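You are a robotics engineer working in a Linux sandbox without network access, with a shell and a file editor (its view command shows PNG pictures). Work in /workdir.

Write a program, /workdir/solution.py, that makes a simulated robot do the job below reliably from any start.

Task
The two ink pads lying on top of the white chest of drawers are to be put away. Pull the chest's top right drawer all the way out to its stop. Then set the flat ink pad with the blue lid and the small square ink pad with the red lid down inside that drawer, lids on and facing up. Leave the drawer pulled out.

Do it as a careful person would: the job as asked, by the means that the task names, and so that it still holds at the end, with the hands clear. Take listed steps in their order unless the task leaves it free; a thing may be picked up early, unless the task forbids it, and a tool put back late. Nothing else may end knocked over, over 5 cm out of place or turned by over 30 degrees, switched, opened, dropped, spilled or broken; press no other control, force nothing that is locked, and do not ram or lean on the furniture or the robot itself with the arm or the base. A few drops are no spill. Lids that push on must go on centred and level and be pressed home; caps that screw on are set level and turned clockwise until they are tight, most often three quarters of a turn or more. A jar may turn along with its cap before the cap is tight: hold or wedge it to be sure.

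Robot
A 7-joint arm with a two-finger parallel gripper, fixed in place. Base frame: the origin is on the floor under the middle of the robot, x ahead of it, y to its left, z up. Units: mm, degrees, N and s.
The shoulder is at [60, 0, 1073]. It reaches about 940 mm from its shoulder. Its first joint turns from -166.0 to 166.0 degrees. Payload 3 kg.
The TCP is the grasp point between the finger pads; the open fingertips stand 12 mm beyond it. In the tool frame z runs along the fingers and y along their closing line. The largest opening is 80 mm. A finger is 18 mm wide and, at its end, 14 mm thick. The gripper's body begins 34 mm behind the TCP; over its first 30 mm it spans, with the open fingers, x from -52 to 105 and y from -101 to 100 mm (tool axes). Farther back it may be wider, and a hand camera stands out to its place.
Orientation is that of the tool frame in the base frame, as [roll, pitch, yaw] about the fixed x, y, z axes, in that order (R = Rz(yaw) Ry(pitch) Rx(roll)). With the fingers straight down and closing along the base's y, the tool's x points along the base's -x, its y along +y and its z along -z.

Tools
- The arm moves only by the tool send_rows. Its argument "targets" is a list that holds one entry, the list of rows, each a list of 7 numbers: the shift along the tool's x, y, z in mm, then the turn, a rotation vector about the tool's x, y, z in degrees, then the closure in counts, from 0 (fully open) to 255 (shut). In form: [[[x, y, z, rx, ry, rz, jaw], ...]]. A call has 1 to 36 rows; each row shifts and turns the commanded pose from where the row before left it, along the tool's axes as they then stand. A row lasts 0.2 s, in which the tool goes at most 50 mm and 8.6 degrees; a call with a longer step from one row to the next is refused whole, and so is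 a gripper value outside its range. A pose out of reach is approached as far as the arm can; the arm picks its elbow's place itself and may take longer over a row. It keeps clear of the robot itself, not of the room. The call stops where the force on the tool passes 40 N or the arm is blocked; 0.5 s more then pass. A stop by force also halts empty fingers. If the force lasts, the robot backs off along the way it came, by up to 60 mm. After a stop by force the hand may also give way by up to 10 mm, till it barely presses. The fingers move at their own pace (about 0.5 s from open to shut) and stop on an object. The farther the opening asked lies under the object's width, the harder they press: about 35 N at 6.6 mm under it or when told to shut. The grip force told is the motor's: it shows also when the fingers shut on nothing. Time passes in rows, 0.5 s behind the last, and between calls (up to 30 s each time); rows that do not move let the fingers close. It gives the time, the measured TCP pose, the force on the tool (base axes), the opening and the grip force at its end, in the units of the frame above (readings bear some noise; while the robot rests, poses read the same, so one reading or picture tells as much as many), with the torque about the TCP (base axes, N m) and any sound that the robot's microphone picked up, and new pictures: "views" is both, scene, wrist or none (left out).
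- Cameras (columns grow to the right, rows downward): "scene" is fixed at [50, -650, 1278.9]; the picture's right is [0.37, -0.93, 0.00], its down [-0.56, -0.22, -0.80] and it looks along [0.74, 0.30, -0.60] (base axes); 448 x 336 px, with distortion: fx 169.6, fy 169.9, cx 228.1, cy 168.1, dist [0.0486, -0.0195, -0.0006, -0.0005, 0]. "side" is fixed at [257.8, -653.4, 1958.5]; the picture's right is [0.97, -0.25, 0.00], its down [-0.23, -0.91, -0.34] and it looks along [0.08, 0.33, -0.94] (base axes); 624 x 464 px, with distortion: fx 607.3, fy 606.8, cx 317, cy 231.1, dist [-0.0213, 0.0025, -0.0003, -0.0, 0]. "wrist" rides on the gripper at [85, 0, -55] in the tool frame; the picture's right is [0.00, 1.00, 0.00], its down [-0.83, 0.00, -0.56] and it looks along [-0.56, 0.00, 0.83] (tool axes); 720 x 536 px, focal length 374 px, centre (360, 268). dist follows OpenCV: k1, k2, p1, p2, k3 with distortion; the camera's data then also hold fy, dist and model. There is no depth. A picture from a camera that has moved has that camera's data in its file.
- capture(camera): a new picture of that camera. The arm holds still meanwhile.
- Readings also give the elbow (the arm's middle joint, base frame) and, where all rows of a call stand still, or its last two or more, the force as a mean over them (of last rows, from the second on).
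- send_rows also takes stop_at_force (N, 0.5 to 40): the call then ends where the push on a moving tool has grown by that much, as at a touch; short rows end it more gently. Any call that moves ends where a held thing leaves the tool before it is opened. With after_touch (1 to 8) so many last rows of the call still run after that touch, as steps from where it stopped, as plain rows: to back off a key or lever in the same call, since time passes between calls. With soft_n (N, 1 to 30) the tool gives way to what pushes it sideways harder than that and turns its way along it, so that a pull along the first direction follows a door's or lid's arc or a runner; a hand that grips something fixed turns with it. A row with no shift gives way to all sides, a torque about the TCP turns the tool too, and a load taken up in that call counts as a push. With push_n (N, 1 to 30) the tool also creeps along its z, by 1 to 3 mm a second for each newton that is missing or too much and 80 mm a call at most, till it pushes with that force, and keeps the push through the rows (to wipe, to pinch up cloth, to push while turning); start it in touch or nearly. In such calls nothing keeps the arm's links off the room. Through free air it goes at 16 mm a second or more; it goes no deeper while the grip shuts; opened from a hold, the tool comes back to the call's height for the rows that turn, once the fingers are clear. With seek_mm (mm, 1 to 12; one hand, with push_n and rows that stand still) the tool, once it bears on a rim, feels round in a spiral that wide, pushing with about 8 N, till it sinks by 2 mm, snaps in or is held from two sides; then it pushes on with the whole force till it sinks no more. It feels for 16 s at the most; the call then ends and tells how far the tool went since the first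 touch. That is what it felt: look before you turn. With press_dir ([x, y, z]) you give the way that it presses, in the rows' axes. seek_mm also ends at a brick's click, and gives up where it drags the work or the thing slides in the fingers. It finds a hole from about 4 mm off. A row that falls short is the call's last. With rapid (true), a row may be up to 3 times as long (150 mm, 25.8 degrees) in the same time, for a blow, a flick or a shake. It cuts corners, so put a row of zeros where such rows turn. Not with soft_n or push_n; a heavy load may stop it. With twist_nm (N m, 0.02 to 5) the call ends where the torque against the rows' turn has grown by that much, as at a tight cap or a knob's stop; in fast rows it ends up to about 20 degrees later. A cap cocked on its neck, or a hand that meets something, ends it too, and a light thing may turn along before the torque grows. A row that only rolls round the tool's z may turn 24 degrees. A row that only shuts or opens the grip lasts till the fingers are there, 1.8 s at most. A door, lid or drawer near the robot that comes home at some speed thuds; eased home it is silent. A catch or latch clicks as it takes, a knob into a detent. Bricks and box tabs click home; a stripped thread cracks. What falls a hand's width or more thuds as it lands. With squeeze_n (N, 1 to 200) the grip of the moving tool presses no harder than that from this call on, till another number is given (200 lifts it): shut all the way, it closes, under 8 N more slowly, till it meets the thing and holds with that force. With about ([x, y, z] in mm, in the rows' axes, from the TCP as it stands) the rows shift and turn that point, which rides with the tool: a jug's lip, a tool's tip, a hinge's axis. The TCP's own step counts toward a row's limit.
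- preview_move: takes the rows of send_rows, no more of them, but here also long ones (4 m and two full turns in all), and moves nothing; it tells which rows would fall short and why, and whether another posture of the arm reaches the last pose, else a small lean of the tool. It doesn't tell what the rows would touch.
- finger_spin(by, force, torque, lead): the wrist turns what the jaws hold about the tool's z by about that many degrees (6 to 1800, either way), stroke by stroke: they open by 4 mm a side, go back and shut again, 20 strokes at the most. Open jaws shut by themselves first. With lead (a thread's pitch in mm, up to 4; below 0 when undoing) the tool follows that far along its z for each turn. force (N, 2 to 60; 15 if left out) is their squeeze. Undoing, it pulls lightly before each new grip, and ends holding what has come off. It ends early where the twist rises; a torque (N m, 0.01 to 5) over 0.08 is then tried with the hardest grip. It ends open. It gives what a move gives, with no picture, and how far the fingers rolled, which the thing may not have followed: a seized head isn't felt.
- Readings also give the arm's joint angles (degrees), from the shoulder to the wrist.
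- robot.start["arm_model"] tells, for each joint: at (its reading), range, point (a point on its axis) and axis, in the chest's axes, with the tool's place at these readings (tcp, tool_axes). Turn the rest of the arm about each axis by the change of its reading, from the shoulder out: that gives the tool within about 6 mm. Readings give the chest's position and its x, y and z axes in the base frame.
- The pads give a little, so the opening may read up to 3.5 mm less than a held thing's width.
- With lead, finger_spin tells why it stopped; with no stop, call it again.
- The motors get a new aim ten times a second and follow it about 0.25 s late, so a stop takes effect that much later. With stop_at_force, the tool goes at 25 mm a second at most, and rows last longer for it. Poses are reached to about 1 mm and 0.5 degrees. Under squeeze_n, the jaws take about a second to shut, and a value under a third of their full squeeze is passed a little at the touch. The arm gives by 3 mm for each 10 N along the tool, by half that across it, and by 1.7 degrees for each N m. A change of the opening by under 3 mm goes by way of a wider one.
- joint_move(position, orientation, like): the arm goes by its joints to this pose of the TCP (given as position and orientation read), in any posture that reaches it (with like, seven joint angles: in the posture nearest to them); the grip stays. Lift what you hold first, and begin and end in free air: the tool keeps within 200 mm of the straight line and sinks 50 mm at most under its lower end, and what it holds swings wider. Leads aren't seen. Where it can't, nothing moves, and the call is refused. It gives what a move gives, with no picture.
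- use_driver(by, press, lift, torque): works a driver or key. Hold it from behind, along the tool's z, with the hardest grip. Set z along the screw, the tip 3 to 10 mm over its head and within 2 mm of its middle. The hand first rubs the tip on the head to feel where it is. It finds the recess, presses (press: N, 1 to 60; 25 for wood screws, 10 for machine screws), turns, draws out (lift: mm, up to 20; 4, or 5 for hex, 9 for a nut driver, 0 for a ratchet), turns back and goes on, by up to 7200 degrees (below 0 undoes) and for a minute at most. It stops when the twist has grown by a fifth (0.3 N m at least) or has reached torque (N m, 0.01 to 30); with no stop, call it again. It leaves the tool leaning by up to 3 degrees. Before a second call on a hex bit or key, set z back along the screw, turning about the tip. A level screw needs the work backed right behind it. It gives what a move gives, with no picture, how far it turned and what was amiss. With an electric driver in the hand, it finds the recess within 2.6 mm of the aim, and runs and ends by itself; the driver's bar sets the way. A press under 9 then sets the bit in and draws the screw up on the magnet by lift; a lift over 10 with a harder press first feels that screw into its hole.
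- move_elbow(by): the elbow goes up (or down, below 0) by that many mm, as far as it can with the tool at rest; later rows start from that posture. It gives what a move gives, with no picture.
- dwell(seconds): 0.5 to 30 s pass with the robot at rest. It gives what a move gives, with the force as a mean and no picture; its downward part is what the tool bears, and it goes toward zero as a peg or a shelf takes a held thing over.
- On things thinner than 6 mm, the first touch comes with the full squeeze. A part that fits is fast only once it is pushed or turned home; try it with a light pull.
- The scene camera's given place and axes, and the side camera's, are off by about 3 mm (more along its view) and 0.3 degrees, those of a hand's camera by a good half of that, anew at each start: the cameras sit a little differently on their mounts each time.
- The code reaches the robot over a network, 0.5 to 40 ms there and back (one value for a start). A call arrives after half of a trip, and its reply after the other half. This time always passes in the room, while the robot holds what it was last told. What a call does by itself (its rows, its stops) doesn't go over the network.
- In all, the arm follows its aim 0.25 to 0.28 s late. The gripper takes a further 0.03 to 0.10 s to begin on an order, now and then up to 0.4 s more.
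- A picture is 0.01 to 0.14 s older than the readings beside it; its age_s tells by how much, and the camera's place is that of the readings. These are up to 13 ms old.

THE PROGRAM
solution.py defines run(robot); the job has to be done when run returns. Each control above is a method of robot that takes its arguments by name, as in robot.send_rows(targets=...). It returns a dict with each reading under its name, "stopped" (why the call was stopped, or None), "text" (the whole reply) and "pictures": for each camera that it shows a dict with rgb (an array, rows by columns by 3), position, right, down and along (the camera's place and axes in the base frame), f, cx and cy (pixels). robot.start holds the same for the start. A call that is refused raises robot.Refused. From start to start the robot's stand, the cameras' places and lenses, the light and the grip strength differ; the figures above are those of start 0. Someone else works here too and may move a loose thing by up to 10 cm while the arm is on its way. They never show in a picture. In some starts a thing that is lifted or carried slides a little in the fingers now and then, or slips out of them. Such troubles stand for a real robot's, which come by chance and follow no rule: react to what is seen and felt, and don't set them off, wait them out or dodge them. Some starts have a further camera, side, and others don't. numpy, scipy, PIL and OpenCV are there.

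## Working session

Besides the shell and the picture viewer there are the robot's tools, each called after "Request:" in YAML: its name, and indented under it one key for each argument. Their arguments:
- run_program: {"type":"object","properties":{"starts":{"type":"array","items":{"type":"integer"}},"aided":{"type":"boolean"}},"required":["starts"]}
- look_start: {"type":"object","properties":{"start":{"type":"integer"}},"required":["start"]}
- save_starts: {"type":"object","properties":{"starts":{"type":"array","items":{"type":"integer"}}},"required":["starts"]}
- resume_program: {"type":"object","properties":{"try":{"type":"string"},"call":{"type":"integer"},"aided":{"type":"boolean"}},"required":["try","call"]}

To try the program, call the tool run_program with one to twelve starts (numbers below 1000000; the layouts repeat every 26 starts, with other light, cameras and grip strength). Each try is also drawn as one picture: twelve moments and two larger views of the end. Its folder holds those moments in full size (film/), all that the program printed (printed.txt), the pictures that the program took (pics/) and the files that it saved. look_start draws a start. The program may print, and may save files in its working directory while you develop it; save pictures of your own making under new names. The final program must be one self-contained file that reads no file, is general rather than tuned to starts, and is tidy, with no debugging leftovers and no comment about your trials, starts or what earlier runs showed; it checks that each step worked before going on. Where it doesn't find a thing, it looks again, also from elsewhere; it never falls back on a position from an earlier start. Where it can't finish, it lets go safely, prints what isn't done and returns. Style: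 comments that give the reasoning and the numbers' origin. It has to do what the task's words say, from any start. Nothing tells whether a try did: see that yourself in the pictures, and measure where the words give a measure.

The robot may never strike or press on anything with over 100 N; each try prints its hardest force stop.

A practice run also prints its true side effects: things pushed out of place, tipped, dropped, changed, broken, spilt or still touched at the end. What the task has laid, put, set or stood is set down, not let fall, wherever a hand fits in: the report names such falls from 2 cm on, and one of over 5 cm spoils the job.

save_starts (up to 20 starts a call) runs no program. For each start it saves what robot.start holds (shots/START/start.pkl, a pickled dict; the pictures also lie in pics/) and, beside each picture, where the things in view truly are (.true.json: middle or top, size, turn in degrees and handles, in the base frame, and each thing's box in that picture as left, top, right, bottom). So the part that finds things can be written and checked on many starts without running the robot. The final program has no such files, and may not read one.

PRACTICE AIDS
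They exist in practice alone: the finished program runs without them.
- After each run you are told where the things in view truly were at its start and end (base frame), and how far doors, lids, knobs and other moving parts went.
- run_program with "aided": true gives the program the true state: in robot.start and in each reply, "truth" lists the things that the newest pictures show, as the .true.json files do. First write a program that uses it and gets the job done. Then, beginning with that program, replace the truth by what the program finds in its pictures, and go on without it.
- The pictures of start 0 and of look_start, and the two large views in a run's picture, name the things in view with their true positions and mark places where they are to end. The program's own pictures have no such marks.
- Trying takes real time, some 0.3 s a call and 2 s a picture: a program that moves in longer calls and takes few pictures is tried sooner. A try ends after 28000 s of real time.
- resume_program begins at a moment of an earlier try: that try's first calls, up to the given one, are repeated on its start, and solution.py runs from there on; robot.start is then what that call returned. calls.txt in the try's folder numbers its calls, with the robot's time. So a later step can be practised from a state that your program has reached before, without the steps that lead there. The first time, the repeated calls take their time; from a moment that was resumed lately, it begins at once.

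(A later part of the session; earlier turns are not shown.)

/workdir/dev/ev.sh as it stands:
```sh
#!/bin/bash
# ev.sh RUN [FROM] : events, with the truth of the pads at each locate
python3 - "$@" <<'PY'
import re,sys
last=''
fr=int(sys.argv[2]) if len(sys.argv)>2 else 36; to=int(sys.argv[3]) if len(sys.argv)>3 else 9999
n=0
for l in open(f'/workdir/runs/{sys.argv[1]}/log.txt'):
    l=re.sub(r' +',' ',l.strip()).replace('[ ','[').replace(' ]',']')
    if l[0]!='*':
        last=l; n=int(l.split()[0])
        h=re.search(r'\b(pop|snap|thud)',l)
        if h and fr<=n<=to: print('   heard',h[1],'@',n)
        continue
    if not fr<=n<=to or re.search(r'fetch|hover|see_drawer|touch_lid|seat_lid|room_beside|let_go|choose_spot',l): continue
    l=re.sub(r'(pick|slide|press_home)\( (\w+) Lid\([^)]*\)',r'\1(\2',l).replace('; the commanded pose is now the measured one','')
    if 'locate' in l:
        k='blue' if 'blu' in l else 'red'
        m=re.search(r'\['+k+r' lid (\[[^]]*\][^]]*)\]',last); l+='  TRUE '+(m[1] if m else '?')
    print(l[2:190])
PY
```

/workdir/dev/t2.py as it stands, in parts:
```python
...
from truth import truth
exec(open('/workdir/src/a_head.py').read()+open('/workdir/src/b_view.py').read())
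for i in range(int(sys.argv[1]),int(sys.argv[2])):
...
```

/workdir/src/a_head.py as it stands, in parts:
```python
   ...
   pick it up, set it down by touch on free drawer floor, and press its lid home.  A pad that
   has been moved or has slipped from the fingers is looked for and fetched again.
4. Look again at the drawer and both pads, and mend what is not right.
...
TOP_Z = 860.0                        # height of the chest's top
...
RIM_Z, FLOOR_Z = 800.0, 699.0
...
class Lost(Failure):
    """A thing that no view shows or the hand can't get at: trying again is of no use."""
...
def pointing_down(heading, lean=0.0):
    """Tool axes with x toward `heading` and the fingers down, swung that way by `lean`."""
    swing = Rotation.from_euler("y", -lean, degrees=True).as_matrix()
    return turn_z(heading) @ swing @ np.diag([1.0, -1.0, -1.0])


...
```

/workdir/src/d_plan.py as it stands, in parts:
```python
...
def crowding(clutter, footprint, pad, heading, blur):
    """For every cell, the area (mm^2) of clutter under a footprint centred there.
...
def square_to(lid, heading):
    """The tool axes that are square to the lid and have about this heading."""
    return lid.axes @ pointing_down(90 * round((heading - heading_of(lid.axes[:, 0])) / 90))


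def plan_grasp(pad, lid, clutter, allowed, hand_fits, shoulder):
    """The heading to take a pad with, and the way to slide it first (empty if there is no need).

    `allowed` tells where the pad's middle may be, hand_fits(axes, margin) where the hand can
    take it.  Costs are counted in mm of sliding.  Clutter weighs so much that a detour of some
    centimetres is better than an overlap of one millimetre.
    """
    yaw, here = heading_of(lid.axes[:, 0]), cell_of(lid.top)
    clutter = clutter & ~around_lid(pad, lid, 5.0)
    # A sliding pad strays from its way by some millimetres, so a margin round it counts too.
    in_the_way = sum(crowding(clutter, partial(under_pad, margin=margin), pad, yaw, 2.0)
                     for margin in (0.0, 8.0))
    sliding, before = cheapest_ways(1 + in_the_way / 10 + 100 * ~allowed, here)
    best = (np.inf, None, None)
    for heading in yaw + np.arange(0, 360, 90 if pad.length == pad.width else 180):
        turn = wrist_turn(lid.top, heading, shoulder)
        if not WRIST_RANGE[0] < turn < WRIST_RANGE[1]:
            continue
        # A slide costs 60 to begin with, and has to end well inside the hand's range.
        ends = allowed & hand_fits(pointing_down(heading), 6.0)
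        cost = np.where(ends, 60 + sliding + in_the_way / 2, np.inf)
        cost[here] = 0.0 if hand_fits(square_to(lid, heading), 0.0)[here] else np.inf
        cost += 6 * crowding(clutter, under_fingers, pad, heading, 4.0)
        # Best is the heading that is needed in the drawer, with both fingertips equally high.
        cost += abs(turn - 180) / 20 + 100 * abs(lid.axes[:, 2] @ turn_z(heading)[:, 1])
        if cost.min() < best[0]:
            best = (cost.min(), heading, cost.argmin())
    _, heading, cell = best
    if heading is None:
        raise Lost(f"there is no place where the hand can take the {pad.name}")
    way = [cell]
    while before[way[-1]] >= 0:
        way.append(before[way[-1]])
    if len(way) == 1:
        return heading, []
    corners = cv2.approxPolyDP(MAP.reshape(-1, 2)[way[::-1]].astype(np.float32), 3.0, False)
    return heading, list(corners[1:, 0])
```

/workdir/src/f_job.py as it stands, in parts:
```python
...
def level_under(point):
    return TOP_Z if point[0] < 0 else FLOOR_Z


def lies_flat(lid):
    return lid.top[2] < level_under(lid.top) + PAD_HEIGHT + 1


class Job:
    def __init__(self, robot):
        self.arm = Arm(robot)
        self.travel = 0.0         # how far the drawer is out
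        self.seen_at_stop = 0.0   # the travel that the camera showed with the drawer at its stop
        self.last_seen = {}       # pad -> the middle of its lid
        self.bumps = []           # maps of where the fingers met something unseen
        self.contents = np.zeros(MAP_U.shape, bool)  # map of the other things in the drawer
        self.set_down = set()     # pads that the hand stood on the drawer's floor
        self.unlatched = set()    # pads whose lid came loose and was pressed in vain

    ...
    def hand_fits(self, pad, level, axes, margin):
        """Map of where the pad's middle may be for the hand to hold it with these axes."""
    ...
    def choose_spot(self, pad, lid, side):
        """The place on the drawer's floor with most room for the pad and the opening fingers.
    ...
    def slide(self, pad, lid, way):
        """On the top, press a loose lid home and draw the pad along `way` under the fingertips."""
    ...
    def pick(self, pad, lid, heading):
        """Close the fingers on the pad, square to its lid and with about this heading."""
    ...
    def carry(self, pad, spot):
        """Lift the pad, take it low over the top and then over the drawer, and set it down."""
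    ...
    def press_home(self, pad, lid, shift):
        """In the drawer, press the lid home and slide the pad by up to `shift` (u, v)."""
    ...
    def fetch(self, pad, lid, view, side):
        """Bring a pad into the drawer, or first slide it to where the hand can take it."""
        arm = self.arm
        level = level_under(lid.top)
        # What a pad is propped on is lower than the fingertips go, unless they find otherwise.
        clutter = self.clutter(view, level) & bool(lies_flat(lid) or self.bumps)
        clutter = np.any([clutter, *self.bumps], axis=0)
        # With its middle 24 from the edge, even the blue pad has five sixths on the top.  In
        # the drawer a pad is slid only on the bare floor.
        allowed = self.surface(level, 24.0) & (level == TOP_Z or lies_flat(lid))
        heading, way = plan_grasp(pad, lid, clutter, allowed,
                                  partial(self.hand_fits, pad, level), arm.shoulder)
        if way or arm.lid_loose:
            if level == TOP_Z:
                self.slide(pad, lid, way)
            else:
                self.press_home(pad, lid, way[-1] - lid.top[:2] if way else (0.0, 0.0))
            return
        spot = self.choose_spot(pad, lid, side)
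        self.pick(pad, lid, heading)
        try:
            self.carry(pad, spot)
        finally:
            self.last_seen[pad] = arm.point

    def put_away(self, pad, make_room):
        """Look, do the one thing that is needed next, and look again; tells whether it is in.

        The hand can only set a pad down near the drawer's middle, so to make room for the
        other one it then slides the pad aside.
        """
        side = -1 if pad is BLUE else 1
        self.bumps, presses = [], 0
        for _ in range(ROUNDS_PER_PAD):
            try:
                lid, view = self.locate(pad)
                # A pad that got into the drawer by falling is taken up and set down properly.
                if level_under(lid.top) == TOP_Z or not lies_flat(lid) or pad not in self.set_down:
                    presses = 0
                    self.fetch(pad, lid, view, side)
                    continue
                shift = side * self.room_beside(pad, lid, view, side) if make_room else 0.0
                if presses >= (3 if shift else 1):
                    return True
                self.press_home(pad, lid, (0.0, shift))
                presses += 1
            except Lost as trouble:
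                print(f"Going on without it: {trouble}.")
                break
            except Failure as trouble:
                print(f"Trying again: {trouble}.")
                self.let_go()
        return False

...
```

Request:
run_program:
  starts: [12,9,6,13]
  aided: true

```text
start 12: the program ran to its end; ended at 302 s after 168 calls; force stops 0; side effects: none; picture: runs/046_start12/film.png
truly, at the start (base frame, mm): top right craft chest drawer middle [490.0, -680.0, 735.0], slid to 0.0 (shut 0.0, open 343.0); blue ink pad middle [681.0, -341.0, 867.0], turned -135.0 degrees; red ink cube middle [488.0, -530.0, 867.0], turned -135.0 degrees; red ink cube lid middle [488.0, -530.0, 874.0], turned -135.0 degrees
truly, at the end (base frame, mm): top right craft chest drawer middle [248.0, -437.0, 735.0], slid to 342.8 (shut 0.0, open 343.0); blue ink pad middle [263.0, -349.0, 707.0], turned -45.0 degrees; top right craft chest drawer inside top [288.0, -477.0, 699.0], turned -135.0 degrees; red ink cube lid middle [204.0, -426.0, 713.0], turned -134.0 degrees; blue ink pad lid middle [263.0, -349.0, 713.0], turned -45.0 degrees; pink ink pad lid middle [329.0, -427.0, 713.0], turned -125.0 degrees; orange ink pad lid middle [236.0, -519.0, 713.0], turned -143.0 degrees; kitchen scale tare button middle [352.0, -690.0, 879.0], slid to -0.0 (shut 0.0, open 2.0); pink ink pad middle [329.0, -427.0, 707.0], turned -125.0 degrees; orange ink pad middle [236.0, -519.0, 707.0], turned -143.0 degrees; purple ink pad lid middle [306.0, -580.0, 713.0], turned -132.0 degrees; brown ink pad lid middle [392.0, -494.0, 713.0], turned -135.0 degrees; purple ink pad middle [306.0, -580.0, 707.0], turned -132.0 degrees; brown ink pad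 middle [392.0, -494.0, 707.0], turned -135.0 degrees; kitchen scale middle [453.0, -707.0, 869.0], turned -132.0 degrees; bundle of envelopes middle [629.0, -516.0, 867.0], turned -131.0 degrees
truly, parts that move: top right craft chest drawer slides from 0 (shut) to 343 (open) mm: 0 at the start, 0 to 343 on the way, 342.8 at the end; kitchen scale tare button slides from 0 (shut) to 2 (open) mm: -0 at the start, -0 to -0 on the way, -0 at the end; second right craft chest drawer slides from 0 (shut) to 343 (open) mm: 0 at the start, 0 to 0 on the way, 0 at the end; stamp press lid turns from 0 (shut) to 178 (open) degrees: -0 at the start, -0 to -0 on the way, -0 at the end; top left craft chest drawer slides from 0 (shut) to 343 (open) mm: 0 at the start, 0 to 0 on the way, 0 at the end; third right craft chest drawer slides from 0 (shut) to 343 (open) mm: 0 at the start, 0 to 0 on the way, 0 at the end; spray bottle trigger turns from 0 (shut) to 20 (open) degrees: -0 at the start, -0 to -0 on the way, -0 at the end; second left craft chest drawer slides from 0 (shut) to 343 (open) mm: 0 at the start, 0 to 0 on the way, 0 at the end
forced drop row 5 of 8 [207.  -25.3 797.3]
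Trying again: a move was stopped: forced drop.
forced drop row 3 of 7 [170.1  24.9 819.1]
Trying again: a move was stopped: forced drop.
Both ink pads lie in the drawer, and the drawer is out at its stop.

start 9: the program ran to its end; ended at 321 s after 186 calls; force stops 0; side effects: none; picture: runs/046_start9/film.png
truly, at the start (base frame, mm): top right craft chest drawer middle [715.0, 596.0, 735.0], slid to 0.0 (shut 0.0, open 343.0); blue ink pad middle [376.0, 787.0, 867.0], turned -45.0 degrees; red ink cube middle [565.0, 594.0, 867.0], turned -45.0 degrees; red ink cube lid middle [565.0, 594.0, 874.0], turned -45.0 degrees; kitchen scale tare button middle [726.0, 458.0, 879.0], slid to -0.0 (shut 0.0, open 2.0)
truly, at the end (base frame, mm): top right craft chest drawer middle [472.0, 354.0, 735.0], slid to 342.9 (shut 0.0, open 343.0); blue ink pad middle [385.0, 367.0, 707.0], turned 45.0 degrees; top right craft chest drawer inside top [513.0, 394.0, 699.0], turned -45.0 degrees; red ink cube middle [460.0, 309.0, 707.0], turned 135.0 degrees; red ink cube lid middle [460.0, 309.0, 713.0], turned 135.0 degrees; blue ink pad lid middle [385.0, 367.0, 713.0], turned 45.0 degrees; orange ink pad lid middle [545.0, 342.0, 713.0], turned -48.0 degrees; pink ink pad lid middle [458.0, 427.0, 713.0], turned -42.0 degrees; kitchen scale tare button middle [726.0, 458.0, 879.0], slid to -0.0 (shut 0.0, open 2.0); orange ink pad middle [545.0, 342.0, 707.0], turned -48.0 degrees; pink ink pad middle [458.0, 427.0, 707.0], turned -42.0 degrees; purple ink pad lid middle [615.0, 412.0, 713.0], turned -42.0 degrees; brown ink pad lid middle [529.0, 498.0, 713.0], turned -45.0 degrees; purple ink pad middle [615.0, 412.0, 707.0], turned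 -42.0 degrees; brown ink pad middle [529.0, 498.0, 707.0], turned -45.0 degrees; kitchen scale middle [742.0, 559.0, 869.0], turned -42.0 degrees
truly, parts that move: top right craft chest drawer slides from 0 (shut) to 343 (open) mm: 0 at the start, 0 to 343 on the way, 342.9 at the end; kitchen scale tare button slides from 0 (shut) to 2 (open) mm: -0 at the start, -0 to -0 on the way, -0 at the end; second right craft chest drawer slides from 0 (shut) to 343 (open) mm: 0 at the start, 0 to 0 on the way, 0 at the end; stamp press lid turns from 0 (shut) to 178 (open) degrees: -0 at the start, -0 to -0 on the way, -0 at the end; top left craft chest drawer slides from 0 (shut) to 343 (open) mm: 0 at the start, 0 to 0 on the way, 0 at the end; third right craft chest drawer slides from 0 (shut) to 343 (open) mm: 0 at the start, 0 to 0 on the way, 0 at the end; second left craft chest drawer slides from 0 (shut) to 343 (open) mm: 0 at the start, 0 to 0 on the way, 0 at the end
forced drop row 3 of 8 [163.3 -21.4 832.1]
Trying again: a move was stopped: forced drop.
forced drop row 2 of 8 [140.7  23.3 848. ]
Trying again: a move was stopped: forced drop.
Both ink pads lie in the drawer, and the drawer is out at its stop.

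start 6: the program ran to its end; ended at 354 s after 198 calls; force stops 0; side effects: ink red tipped; picture: runs/046_start6/film.png
truly, at the start (base frame, mm): top right craft chest drawer middle [827.0, -84.0, 735.0], slid to 0.0 (shut 0.0, open 343.0); blue ink pad middle [722.0, 290.0, 867.0], turned -90.0 degrees; red ink cube middle [720.0, 20.0, 867.0], turned -90.0 degrees; kitchen scale tare button middle [737.0, -189.0, 879.0], slid to -0.0 (shut 0.0, open 2.0)
truly, at the end (base frame, mm): top right craft chest drawer middle [484.0, -84.0, 735.0], slid to 342.8 (shut 0.0, open 343.0); blue ink pad middle [435.0, -12.0, 707.0], turned 0.0 degrees; top right craft chest drawer inside top [541.0, -84.0, 699.0], turned -90.0 degrees; red ink cube middle [476.0, -106.0, 718.0], turned 10.0 degrees; red ink cube lid middle [482.0, -105.0, 718.0], turned 13.0 degrees; blue ink pad lid middle [435.0, -12.0, 713.0], turned 0.0 degrees; orange ink pad lid middle [527.0, -144.0, 713.0], turned -93.0 degrees; pink ink pad lid middle [529.0, -22.0, 713.0], turned -85.0 degrees; kitchen scale tare button middle [737.0, -189.0, 879.0], slid to -0.0 (shut 0.0, open 2.0); orange ink pad middle [527.0, -144.0, 707.0], turned -93.0 degrees; pink ink pad middle [529.0, -22.0, 707.0], turned -85.0 degrees; purple ink pad lid middle [626.0, -144.0, 713.0], turned -87.0 degrees; brown ink pad lid middle [626.0, -22.0, 713.0], turned -90.0 degrees; purple ink pad middle [626.0, -144.0, 707.0], turned -87.0 degrees; brown ink pad middle [626.0, -22.0, 707.0], turned -90.0 degrees; kitchen scale middle [820.0, -130.0, 869.0], turned -87.0 degrees
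truly, parts that move: top right craft chest drawer slides from 0 (shut) to 343 (open) mm: 0 at the start, 0 to 343 on the way, 342.8 at the end; kitchen scale tare button slides from 0 (shut) to 2 (open) mm: -0 at the start, -0 to -0 on the way, -0 at the end; second right craft chest drawer slides from 0 (shut) to 343 (open) mm: 0 at the start, 0 to 0 on the way, 0 at the end; stamp press lid turns from 0 (shut) to 178 (open) degrees: -0 at the start, -0 to -0 on the way, -0 at the end; top left craft chest drawer slides from 0 (shut) to 343 (open) mm: 0 at the start, 0 to 0 on the way, 0 at the end; third right craft chest drawer slides from 0 (shut) to 343 (open) mm: 0 at the start, 0 to 0 on the way, 0 at the end; second left craft chest drawer slides from 0 (shut) to 343 (open) mm: 0 at the start, 0 to 0 on the way, 0 at the end
forced drop row 3 of 8 [164.  -22.7 830.6]
Trying again: a move was stopped: forced drop.
Trying again: the blue ink pad did not come to stand in the fingers.
forced drop row 3 of 8 [158.1  23.3 831.8]
Trying again: a move was stopped: forced drop.
Trying again: a move was stopped: stopped in row 3: the held thing left the tool; the commanded pose is now the measured one.
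Going on without it: the red ink pad was not found lying lid up.
Going on without it: the red ink pad was not found lying lid up.
Not done: putting the red ink pad away.

start 13: the program ran to its end; ended at 371 s after 225 calls; force stops 0; side effects: none; picture: runs/046_start13/film.png
truly, at the start (base frame, mm): top right craft chest drawer middle [715.0, 596.0, 735.0], slid to 0.0 (shut 0.0, open 343.0); red ink cube middle [566.0, 594.0, 867.0], turned -45.0 degrees; kitchen scale tare button middle [726.0, 458.0, 879.0], slid to -0.0 (shut 0.0, open 2.0); gift box lid middle [803.0, 152.0, 816.0], turned -39.0 degrees; gift box middle [803.0, 152.0, 800.0], turned -39.0 degrees
truly, at the end (base frame, mm): top right craft chest drawer middle [472.0, 354.0, 735.0], slid to 342.9 (shut 0.0, open 343.0); blue ink pad middle [385.0, 368.0, 707.0], turned -133.0 degrees; top right craft chest drawer inside top [513.0, 394.0, 699.0], turned -45.0 degrees; red ink cube middle [457.0, 303.0, 707.0], turned -45.0 degrees; red ink cube lid middle [457.0, 303.0, 713.0], turned -45.0 degrees; blue ink pad lid middle [385.0, 368.0, 713.0], turned -133.0 degrees; orange ink pad lid middle [545.0, 340.0, 713.0], turned -48.0 degrees; pink ink pad lid middle [459.0, 427.0, 713.0], turned -42.0 degrees; kitchen scale tare button middle [726.0, 458.0, 879.0], slid to -0.0 (shut 0.0, open 2.0); orange ink pad middle [545.0, 340.0, 707.0], turned -48.0 degrees; pink ink pad middle [459.0, 427.0, 707.0], turned -42.0 degrees; purple ink pad lid middle [615.0, 412.0, 713.0], turned -42.0 degrees; brown ink pad lid middle [529.0, 498.0, 713.0], turned -45.0 degrees; purple ink pad middle [615.0, 412.0, 707.0], turned -42.0 degrees; brown ink pad middle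 [529.0, 498.0, 707.0], turned -45.0 degrees; kitchen scale middle [742.0, 559.0, 869.0], turned -42.0 degrees
truly, parts that move: top right craft chest drawer slides from 0 (shut) to 343 (open) mm: 0 at the start, 0 to 343 on the way, 342.9 at the end; kitchen scale tare button slides from 0 (shut) to 2 (open) mm: -0 at the start, -0 to -0 on the way, -0 at the end; second right craft chest drawer slides from 0 (shut) to 343 (open) mm: 0 at the start, 0 to 0 on the way, 0 at the end; stamp press lid turns from 0 (shut) to 178 (open) degrees: -0 at the start, -0 to -0 on the way, -0 at the end; top left craft chest drawer slides from 0 (shut) to 343 (open) mm: 0 at the start, 0 to 0 on the way, 0 at the end; third right craft chest drawer slides from 0 (shut) to 343 (open) mm: 0 at the start, 0 to 0 on the way, 0 at the end; second left craft chest drawer slides from 0 (shut) to 343 (open) mm: 0 at the start, 0 to 0 on the way, 0 at the end
Trying again: the blue ink pad is not firm in the fingers.
forced drop row 2 of 8 [143.4 -24.1 847.2]
Trying again: a move was stopped: forced drop.
forced drop row 4 of 8 [180.3  25.4 813.4]
Trying again: a move was stopped: forced drop.
Both ink pads lie in the drawer, and the drawer is out at its stop.
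```

```bash
cd /workdir && dev/ev.sh 046_start6 55 175 | grep -v slippage; echo ==; dev/ev.sh 046_start13 55 | grep -v slippage; echo ==; dev/ev.sh 046_start12 55 | grep -v slippage | grep -A3 forced
```

```text
   heard thud @ 56
@56 carry( blu [236. -24.]) !! a move was stopped: forced drop
@61 locate( blu) -> (Lid([138.1 -21.7 739.4],0.4,tilt 0.0) )  TRUE [136.9 -22. 733.] y-180 t0
plan -> (180.4 ())
@74 pick(blu 180.4) -> None
@81 carry( blu [236. -24.]) !! the blue ink pad did not come to stand in the fingers
@86 locate( blu) -> (Lid([229. -24.1 719.],166.6,tilt 0.0) )  TRUE [226.9 -24. 713.] y166 t0
plan -> (166.6 ())
@99 pick(blu 166.6) -> None
@108 carry( blu [236. -24.]) -> None
@113 locate( blu) -> (Lid([233.6 -23. 719.],0.1,tilt 0.0) )  TRUE [231.9 -23. 713.] y-180 t0
@120 press_home(blu (0.0 -54.0)) -> None
@124 locate( blu) -> (Lid([232.6 -73.5 719.],-179.8,tilt 0.0) )  TRUE [230.9 -73. 713.] y-180 t0
@124 put_away( blu) -> True
@129 locate( red) -> (Lid([-53.4 -105.6 880.],0.1,tilt 0.0) )  TRUE [-54.1 -105. 874.] y90 t0
plan -> (180.1 ())
@139 pick(red 180.1) -> None
   heard thud @ 145
@145 carry( red [220. 24.]) !! a move was stopped: forced drop
@150 locate( red) -> (Lid([124.7 20.5 742.5],90.7,tilt 0.0) )  TRUE [123.9 21. 733.] y91 t0
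plan -> (90.7 ())
@162 pick(red 90.7) -> None
   heard thud @ 166
@167 carry( red [224. 24.]) !! a move was stopped: stopped in row 3: the held thing left the tool
==
@57 locate( blu) -> (Lid([-25.7 -290.9 880.],89.5,tilt 0.0) )  TRUE [-25.7 -290.8 874.] y89 t0
plan -> (89.5 ([-24. -272.]))
@63 slide(blu ([-24. -272.])) -> None
@68 locate( blu) -> (Lid([-25.6 -273. 880.],89.7,tilt 0.0) )  TRUE [-25.7 -272.4 874.] y89 t0
plan -> (89.7 ([-24. -270.]))
@74 slide(blu ([-24. -270.])) -> None
@79 locate( blu) -> (Lid([-24.4 -270.9 880.],89.3,tilt 0.0) )  TRUE [-25. -270.2 874.] y89 t0
plan -> (89.3 ())
@90 pick(blu 89.3) -> None
@92 carry( blu [236. -24.]) !! the blue ink pad is not firm in the fingers
@96 locate( blu) -> (Lid([-27.3 -265.8 880.],88.8,tilt 0.0) )  TRUE [-27.9 -266. 874.] y89 t0
plan -> (88.8 ([-24. -266.]))
@102 slide(blu ([-24. -266.])) -> None
@107 locate( blu) -> (Lid([-25.5 -266.3 880.],88.6,tilt 0.0) )  TRUE [-26.5 -266. 874.] y88 t0
plan -> (88.6 ())
@116 pick(blu 88.6) -> None
   heard thud @ 122
@122 carry( blu [236. -24.]) !! a move was stopped: forced drop
@127 locate( blu) -> (Lid([125.8 -23.4 737.5],-180.0,tilt 0.0) )  TRUE [124.7 -22.6 733.] y-180 t0
plan -> (0.0 ())
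@139 pick(blu 0.0) -> None
@147 carry( blu [236. -24.]) -> None
@152 locate( blu) -> (Lid([234.6 -26.9 719.],1.1,tilt 0.0) )  TRUE [233.6 -26.8 713.] y1 t0
@158 press_home(blu (0.0 -50.0)) -> None
@163 locate( blu) -> (Lid([233.6 -73.1 719.],1.7,tilt 0.0) )  TRUE [232.9 -72.7 713.] y2 t0
@163 put_away( blu) -> True
@166 locate( red) -> (Lid([-54.4 -105.3 880.],0.5,tilt 0.0) )  TRUE [-54.9 -104.8 874.] y90 t0
plan -> (180.5 ())
@176 pick(red 180.5) -> None
   heard thud @ 182
@182 carry( red [222. 24.]) !! a move was stopped: forced drop
@187 locate( red) -> (Lid([147.5 22.9 745.],0.0,tilt 0.0) )  TRUE [148. 23.3 733.] y90 t0
plan -> (180.0 ())
@199 pick(red 180.0) -> None
@205 carry( red [226. 24.]) -> None
@210 locate( red) -> (Lid([231.1 23.3 719.],0.0,tilt 0.0) )  TRUE [230. 23.4 713.] y90 t0
@216 press_home(red (0.0 0.0)) -> None
@221 locate( red) -> (Lid([229.1 23.5 719.],0.0,tilt 0.0) )  TRUE [227.9 24.1 713.] y90 t0
@221 put_away( red) -> True
@225 check() -> ()
==
@127 carry( red [214. 24.]) !! a move was stopped: forced drop
@132 locate( red) -> (Lid([137.5 24.3 741.],89.7,tilt 0.0) )  TRUE [136.6 23.5 733.] y90 t0
plan -> (179.7 ())
@142 pick(red 179.7) -> None
```

```bash
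cd /workdir && python3 - <<'E'
def sub(p, a, b):
    s=open(p).read(); assert s.count(a)==1, (p, a, s.count(a)); open(p,'w').write(s.replace(a,b))
D,F='src/d_plan.py','src/f_job.py'
s=open(D).read(); i=s.index("        # A slide costs 60 to begin"); j=s.index("        # Best is the heading")
s=s[:i]+'''        # A slide costs 60 to begin with.  It has to end well inside the hand's range, and with
        # more room for the fingers than is asked of a pad that is taken where it lies.
        tight, roomy = (6 * crowding(clutter, under_fingers, pad, heading, blur) for blur in (2, 4))
        ends = allowed & hand_fits(pointing_down(heading), 6.0)
        cost = np.where(ends, 60 + sliding + in_the_way / 2 + roomy, np.inf)
        cost[here] = tight[here] if hand_fits(square_to(lid, heading), 0.0)[here] else np.inf
'''+s[j:]
open(D,'w').write(s)
sub(D,'''        raise Lost(f"there is no place where the hand can take the {pad.name}")
''','''        return None, []
''')
sub(D,'''    """The heading to take a pad with, and the way to slide it first (empty if there is no need).
''','''    """The heading to take a pad with (or None), and the way to slide it first (may be empty).
''')
s=open(F).read(); i=s.index("        if way or arm.lid_loose:"); j=s.index("    def put_away(")
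s=s[:i]+'''        if heading is None:
            if not lies_in_drawer(lid):
                raise Lost(f"the hand cannot get at the {pad.name}")
            print(f"The {pad.name} fell into the drawer and has to stay as it lies.")
            self.settled.add(pad)
        elif not way and not arm.lid_loose:
            spot = self.choose_spot(pad, lid, side)
            self.pick(pad, lid, heading)
            try:
                self.carry(pad, spot)
            finally:
                self.last_seen[pad] = arm.point
        elif level == TOP_Z:
            self.slide(pad, lid, way)
        else:
            self.press_home(pad, lid, way[-1] - lid.top[:2] if way else (0.0, 0.0))

'''+s[j:]
s=s.replace("self.set_down = set()     # pads that the hand stood on the drawer's floor","self.settled = set()      # pads that were set down in the drawer, or can't be any more").replace("self.set_down","self.settled")
open(F,'w').write(s)
sub(F,"if level_under(lid.top) == TOP_Z or not lies_flat(lid) or pad not in self.settled:","if pad not in self.settled or not lies_in_drawer(lid):")
sub(F,'''class Job:''','''def lies_in_drawer(lid):
    return level_under(lid.top) == FLOOR_Z and lies_flat(lid)


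class Job:''')
sub('src/a_head.py','''   has been moved or has slipped from the fingers is looked for and fetched again.''','''   has been moved or has slipped from the fingers is looked for and fetched again, also out of
   the drawer.''')
E
awk 'length>100{print FILENAME": "FNR}' src/*.py; python3 dev/t9.py 039_start919:049 039_start313:048; dev/build.sh dev
```

```text
039_start919 [ -57.  -374.3  880. ] 90.08650924699272 [array([ -54., -380.], dtype=float32), array([ -40., -380.], dtype=float32), array([ -28., -368.], dtype=float32), array([ -28., -284.], dtype=float32), array([ -24., -280.], dtype=float32)]
039_start313 [ -56.6 -376.1  880. ] 90.0843360991114 [array([ -52., -382.], dtype=float32), array([ -40., -382.], dtype=float32), array([ -28., -370.], dtype=float32), array([ -28., -280.], dtype=float32), array([ -24., -276.], dtype=float32)]
1244 solution.py
```

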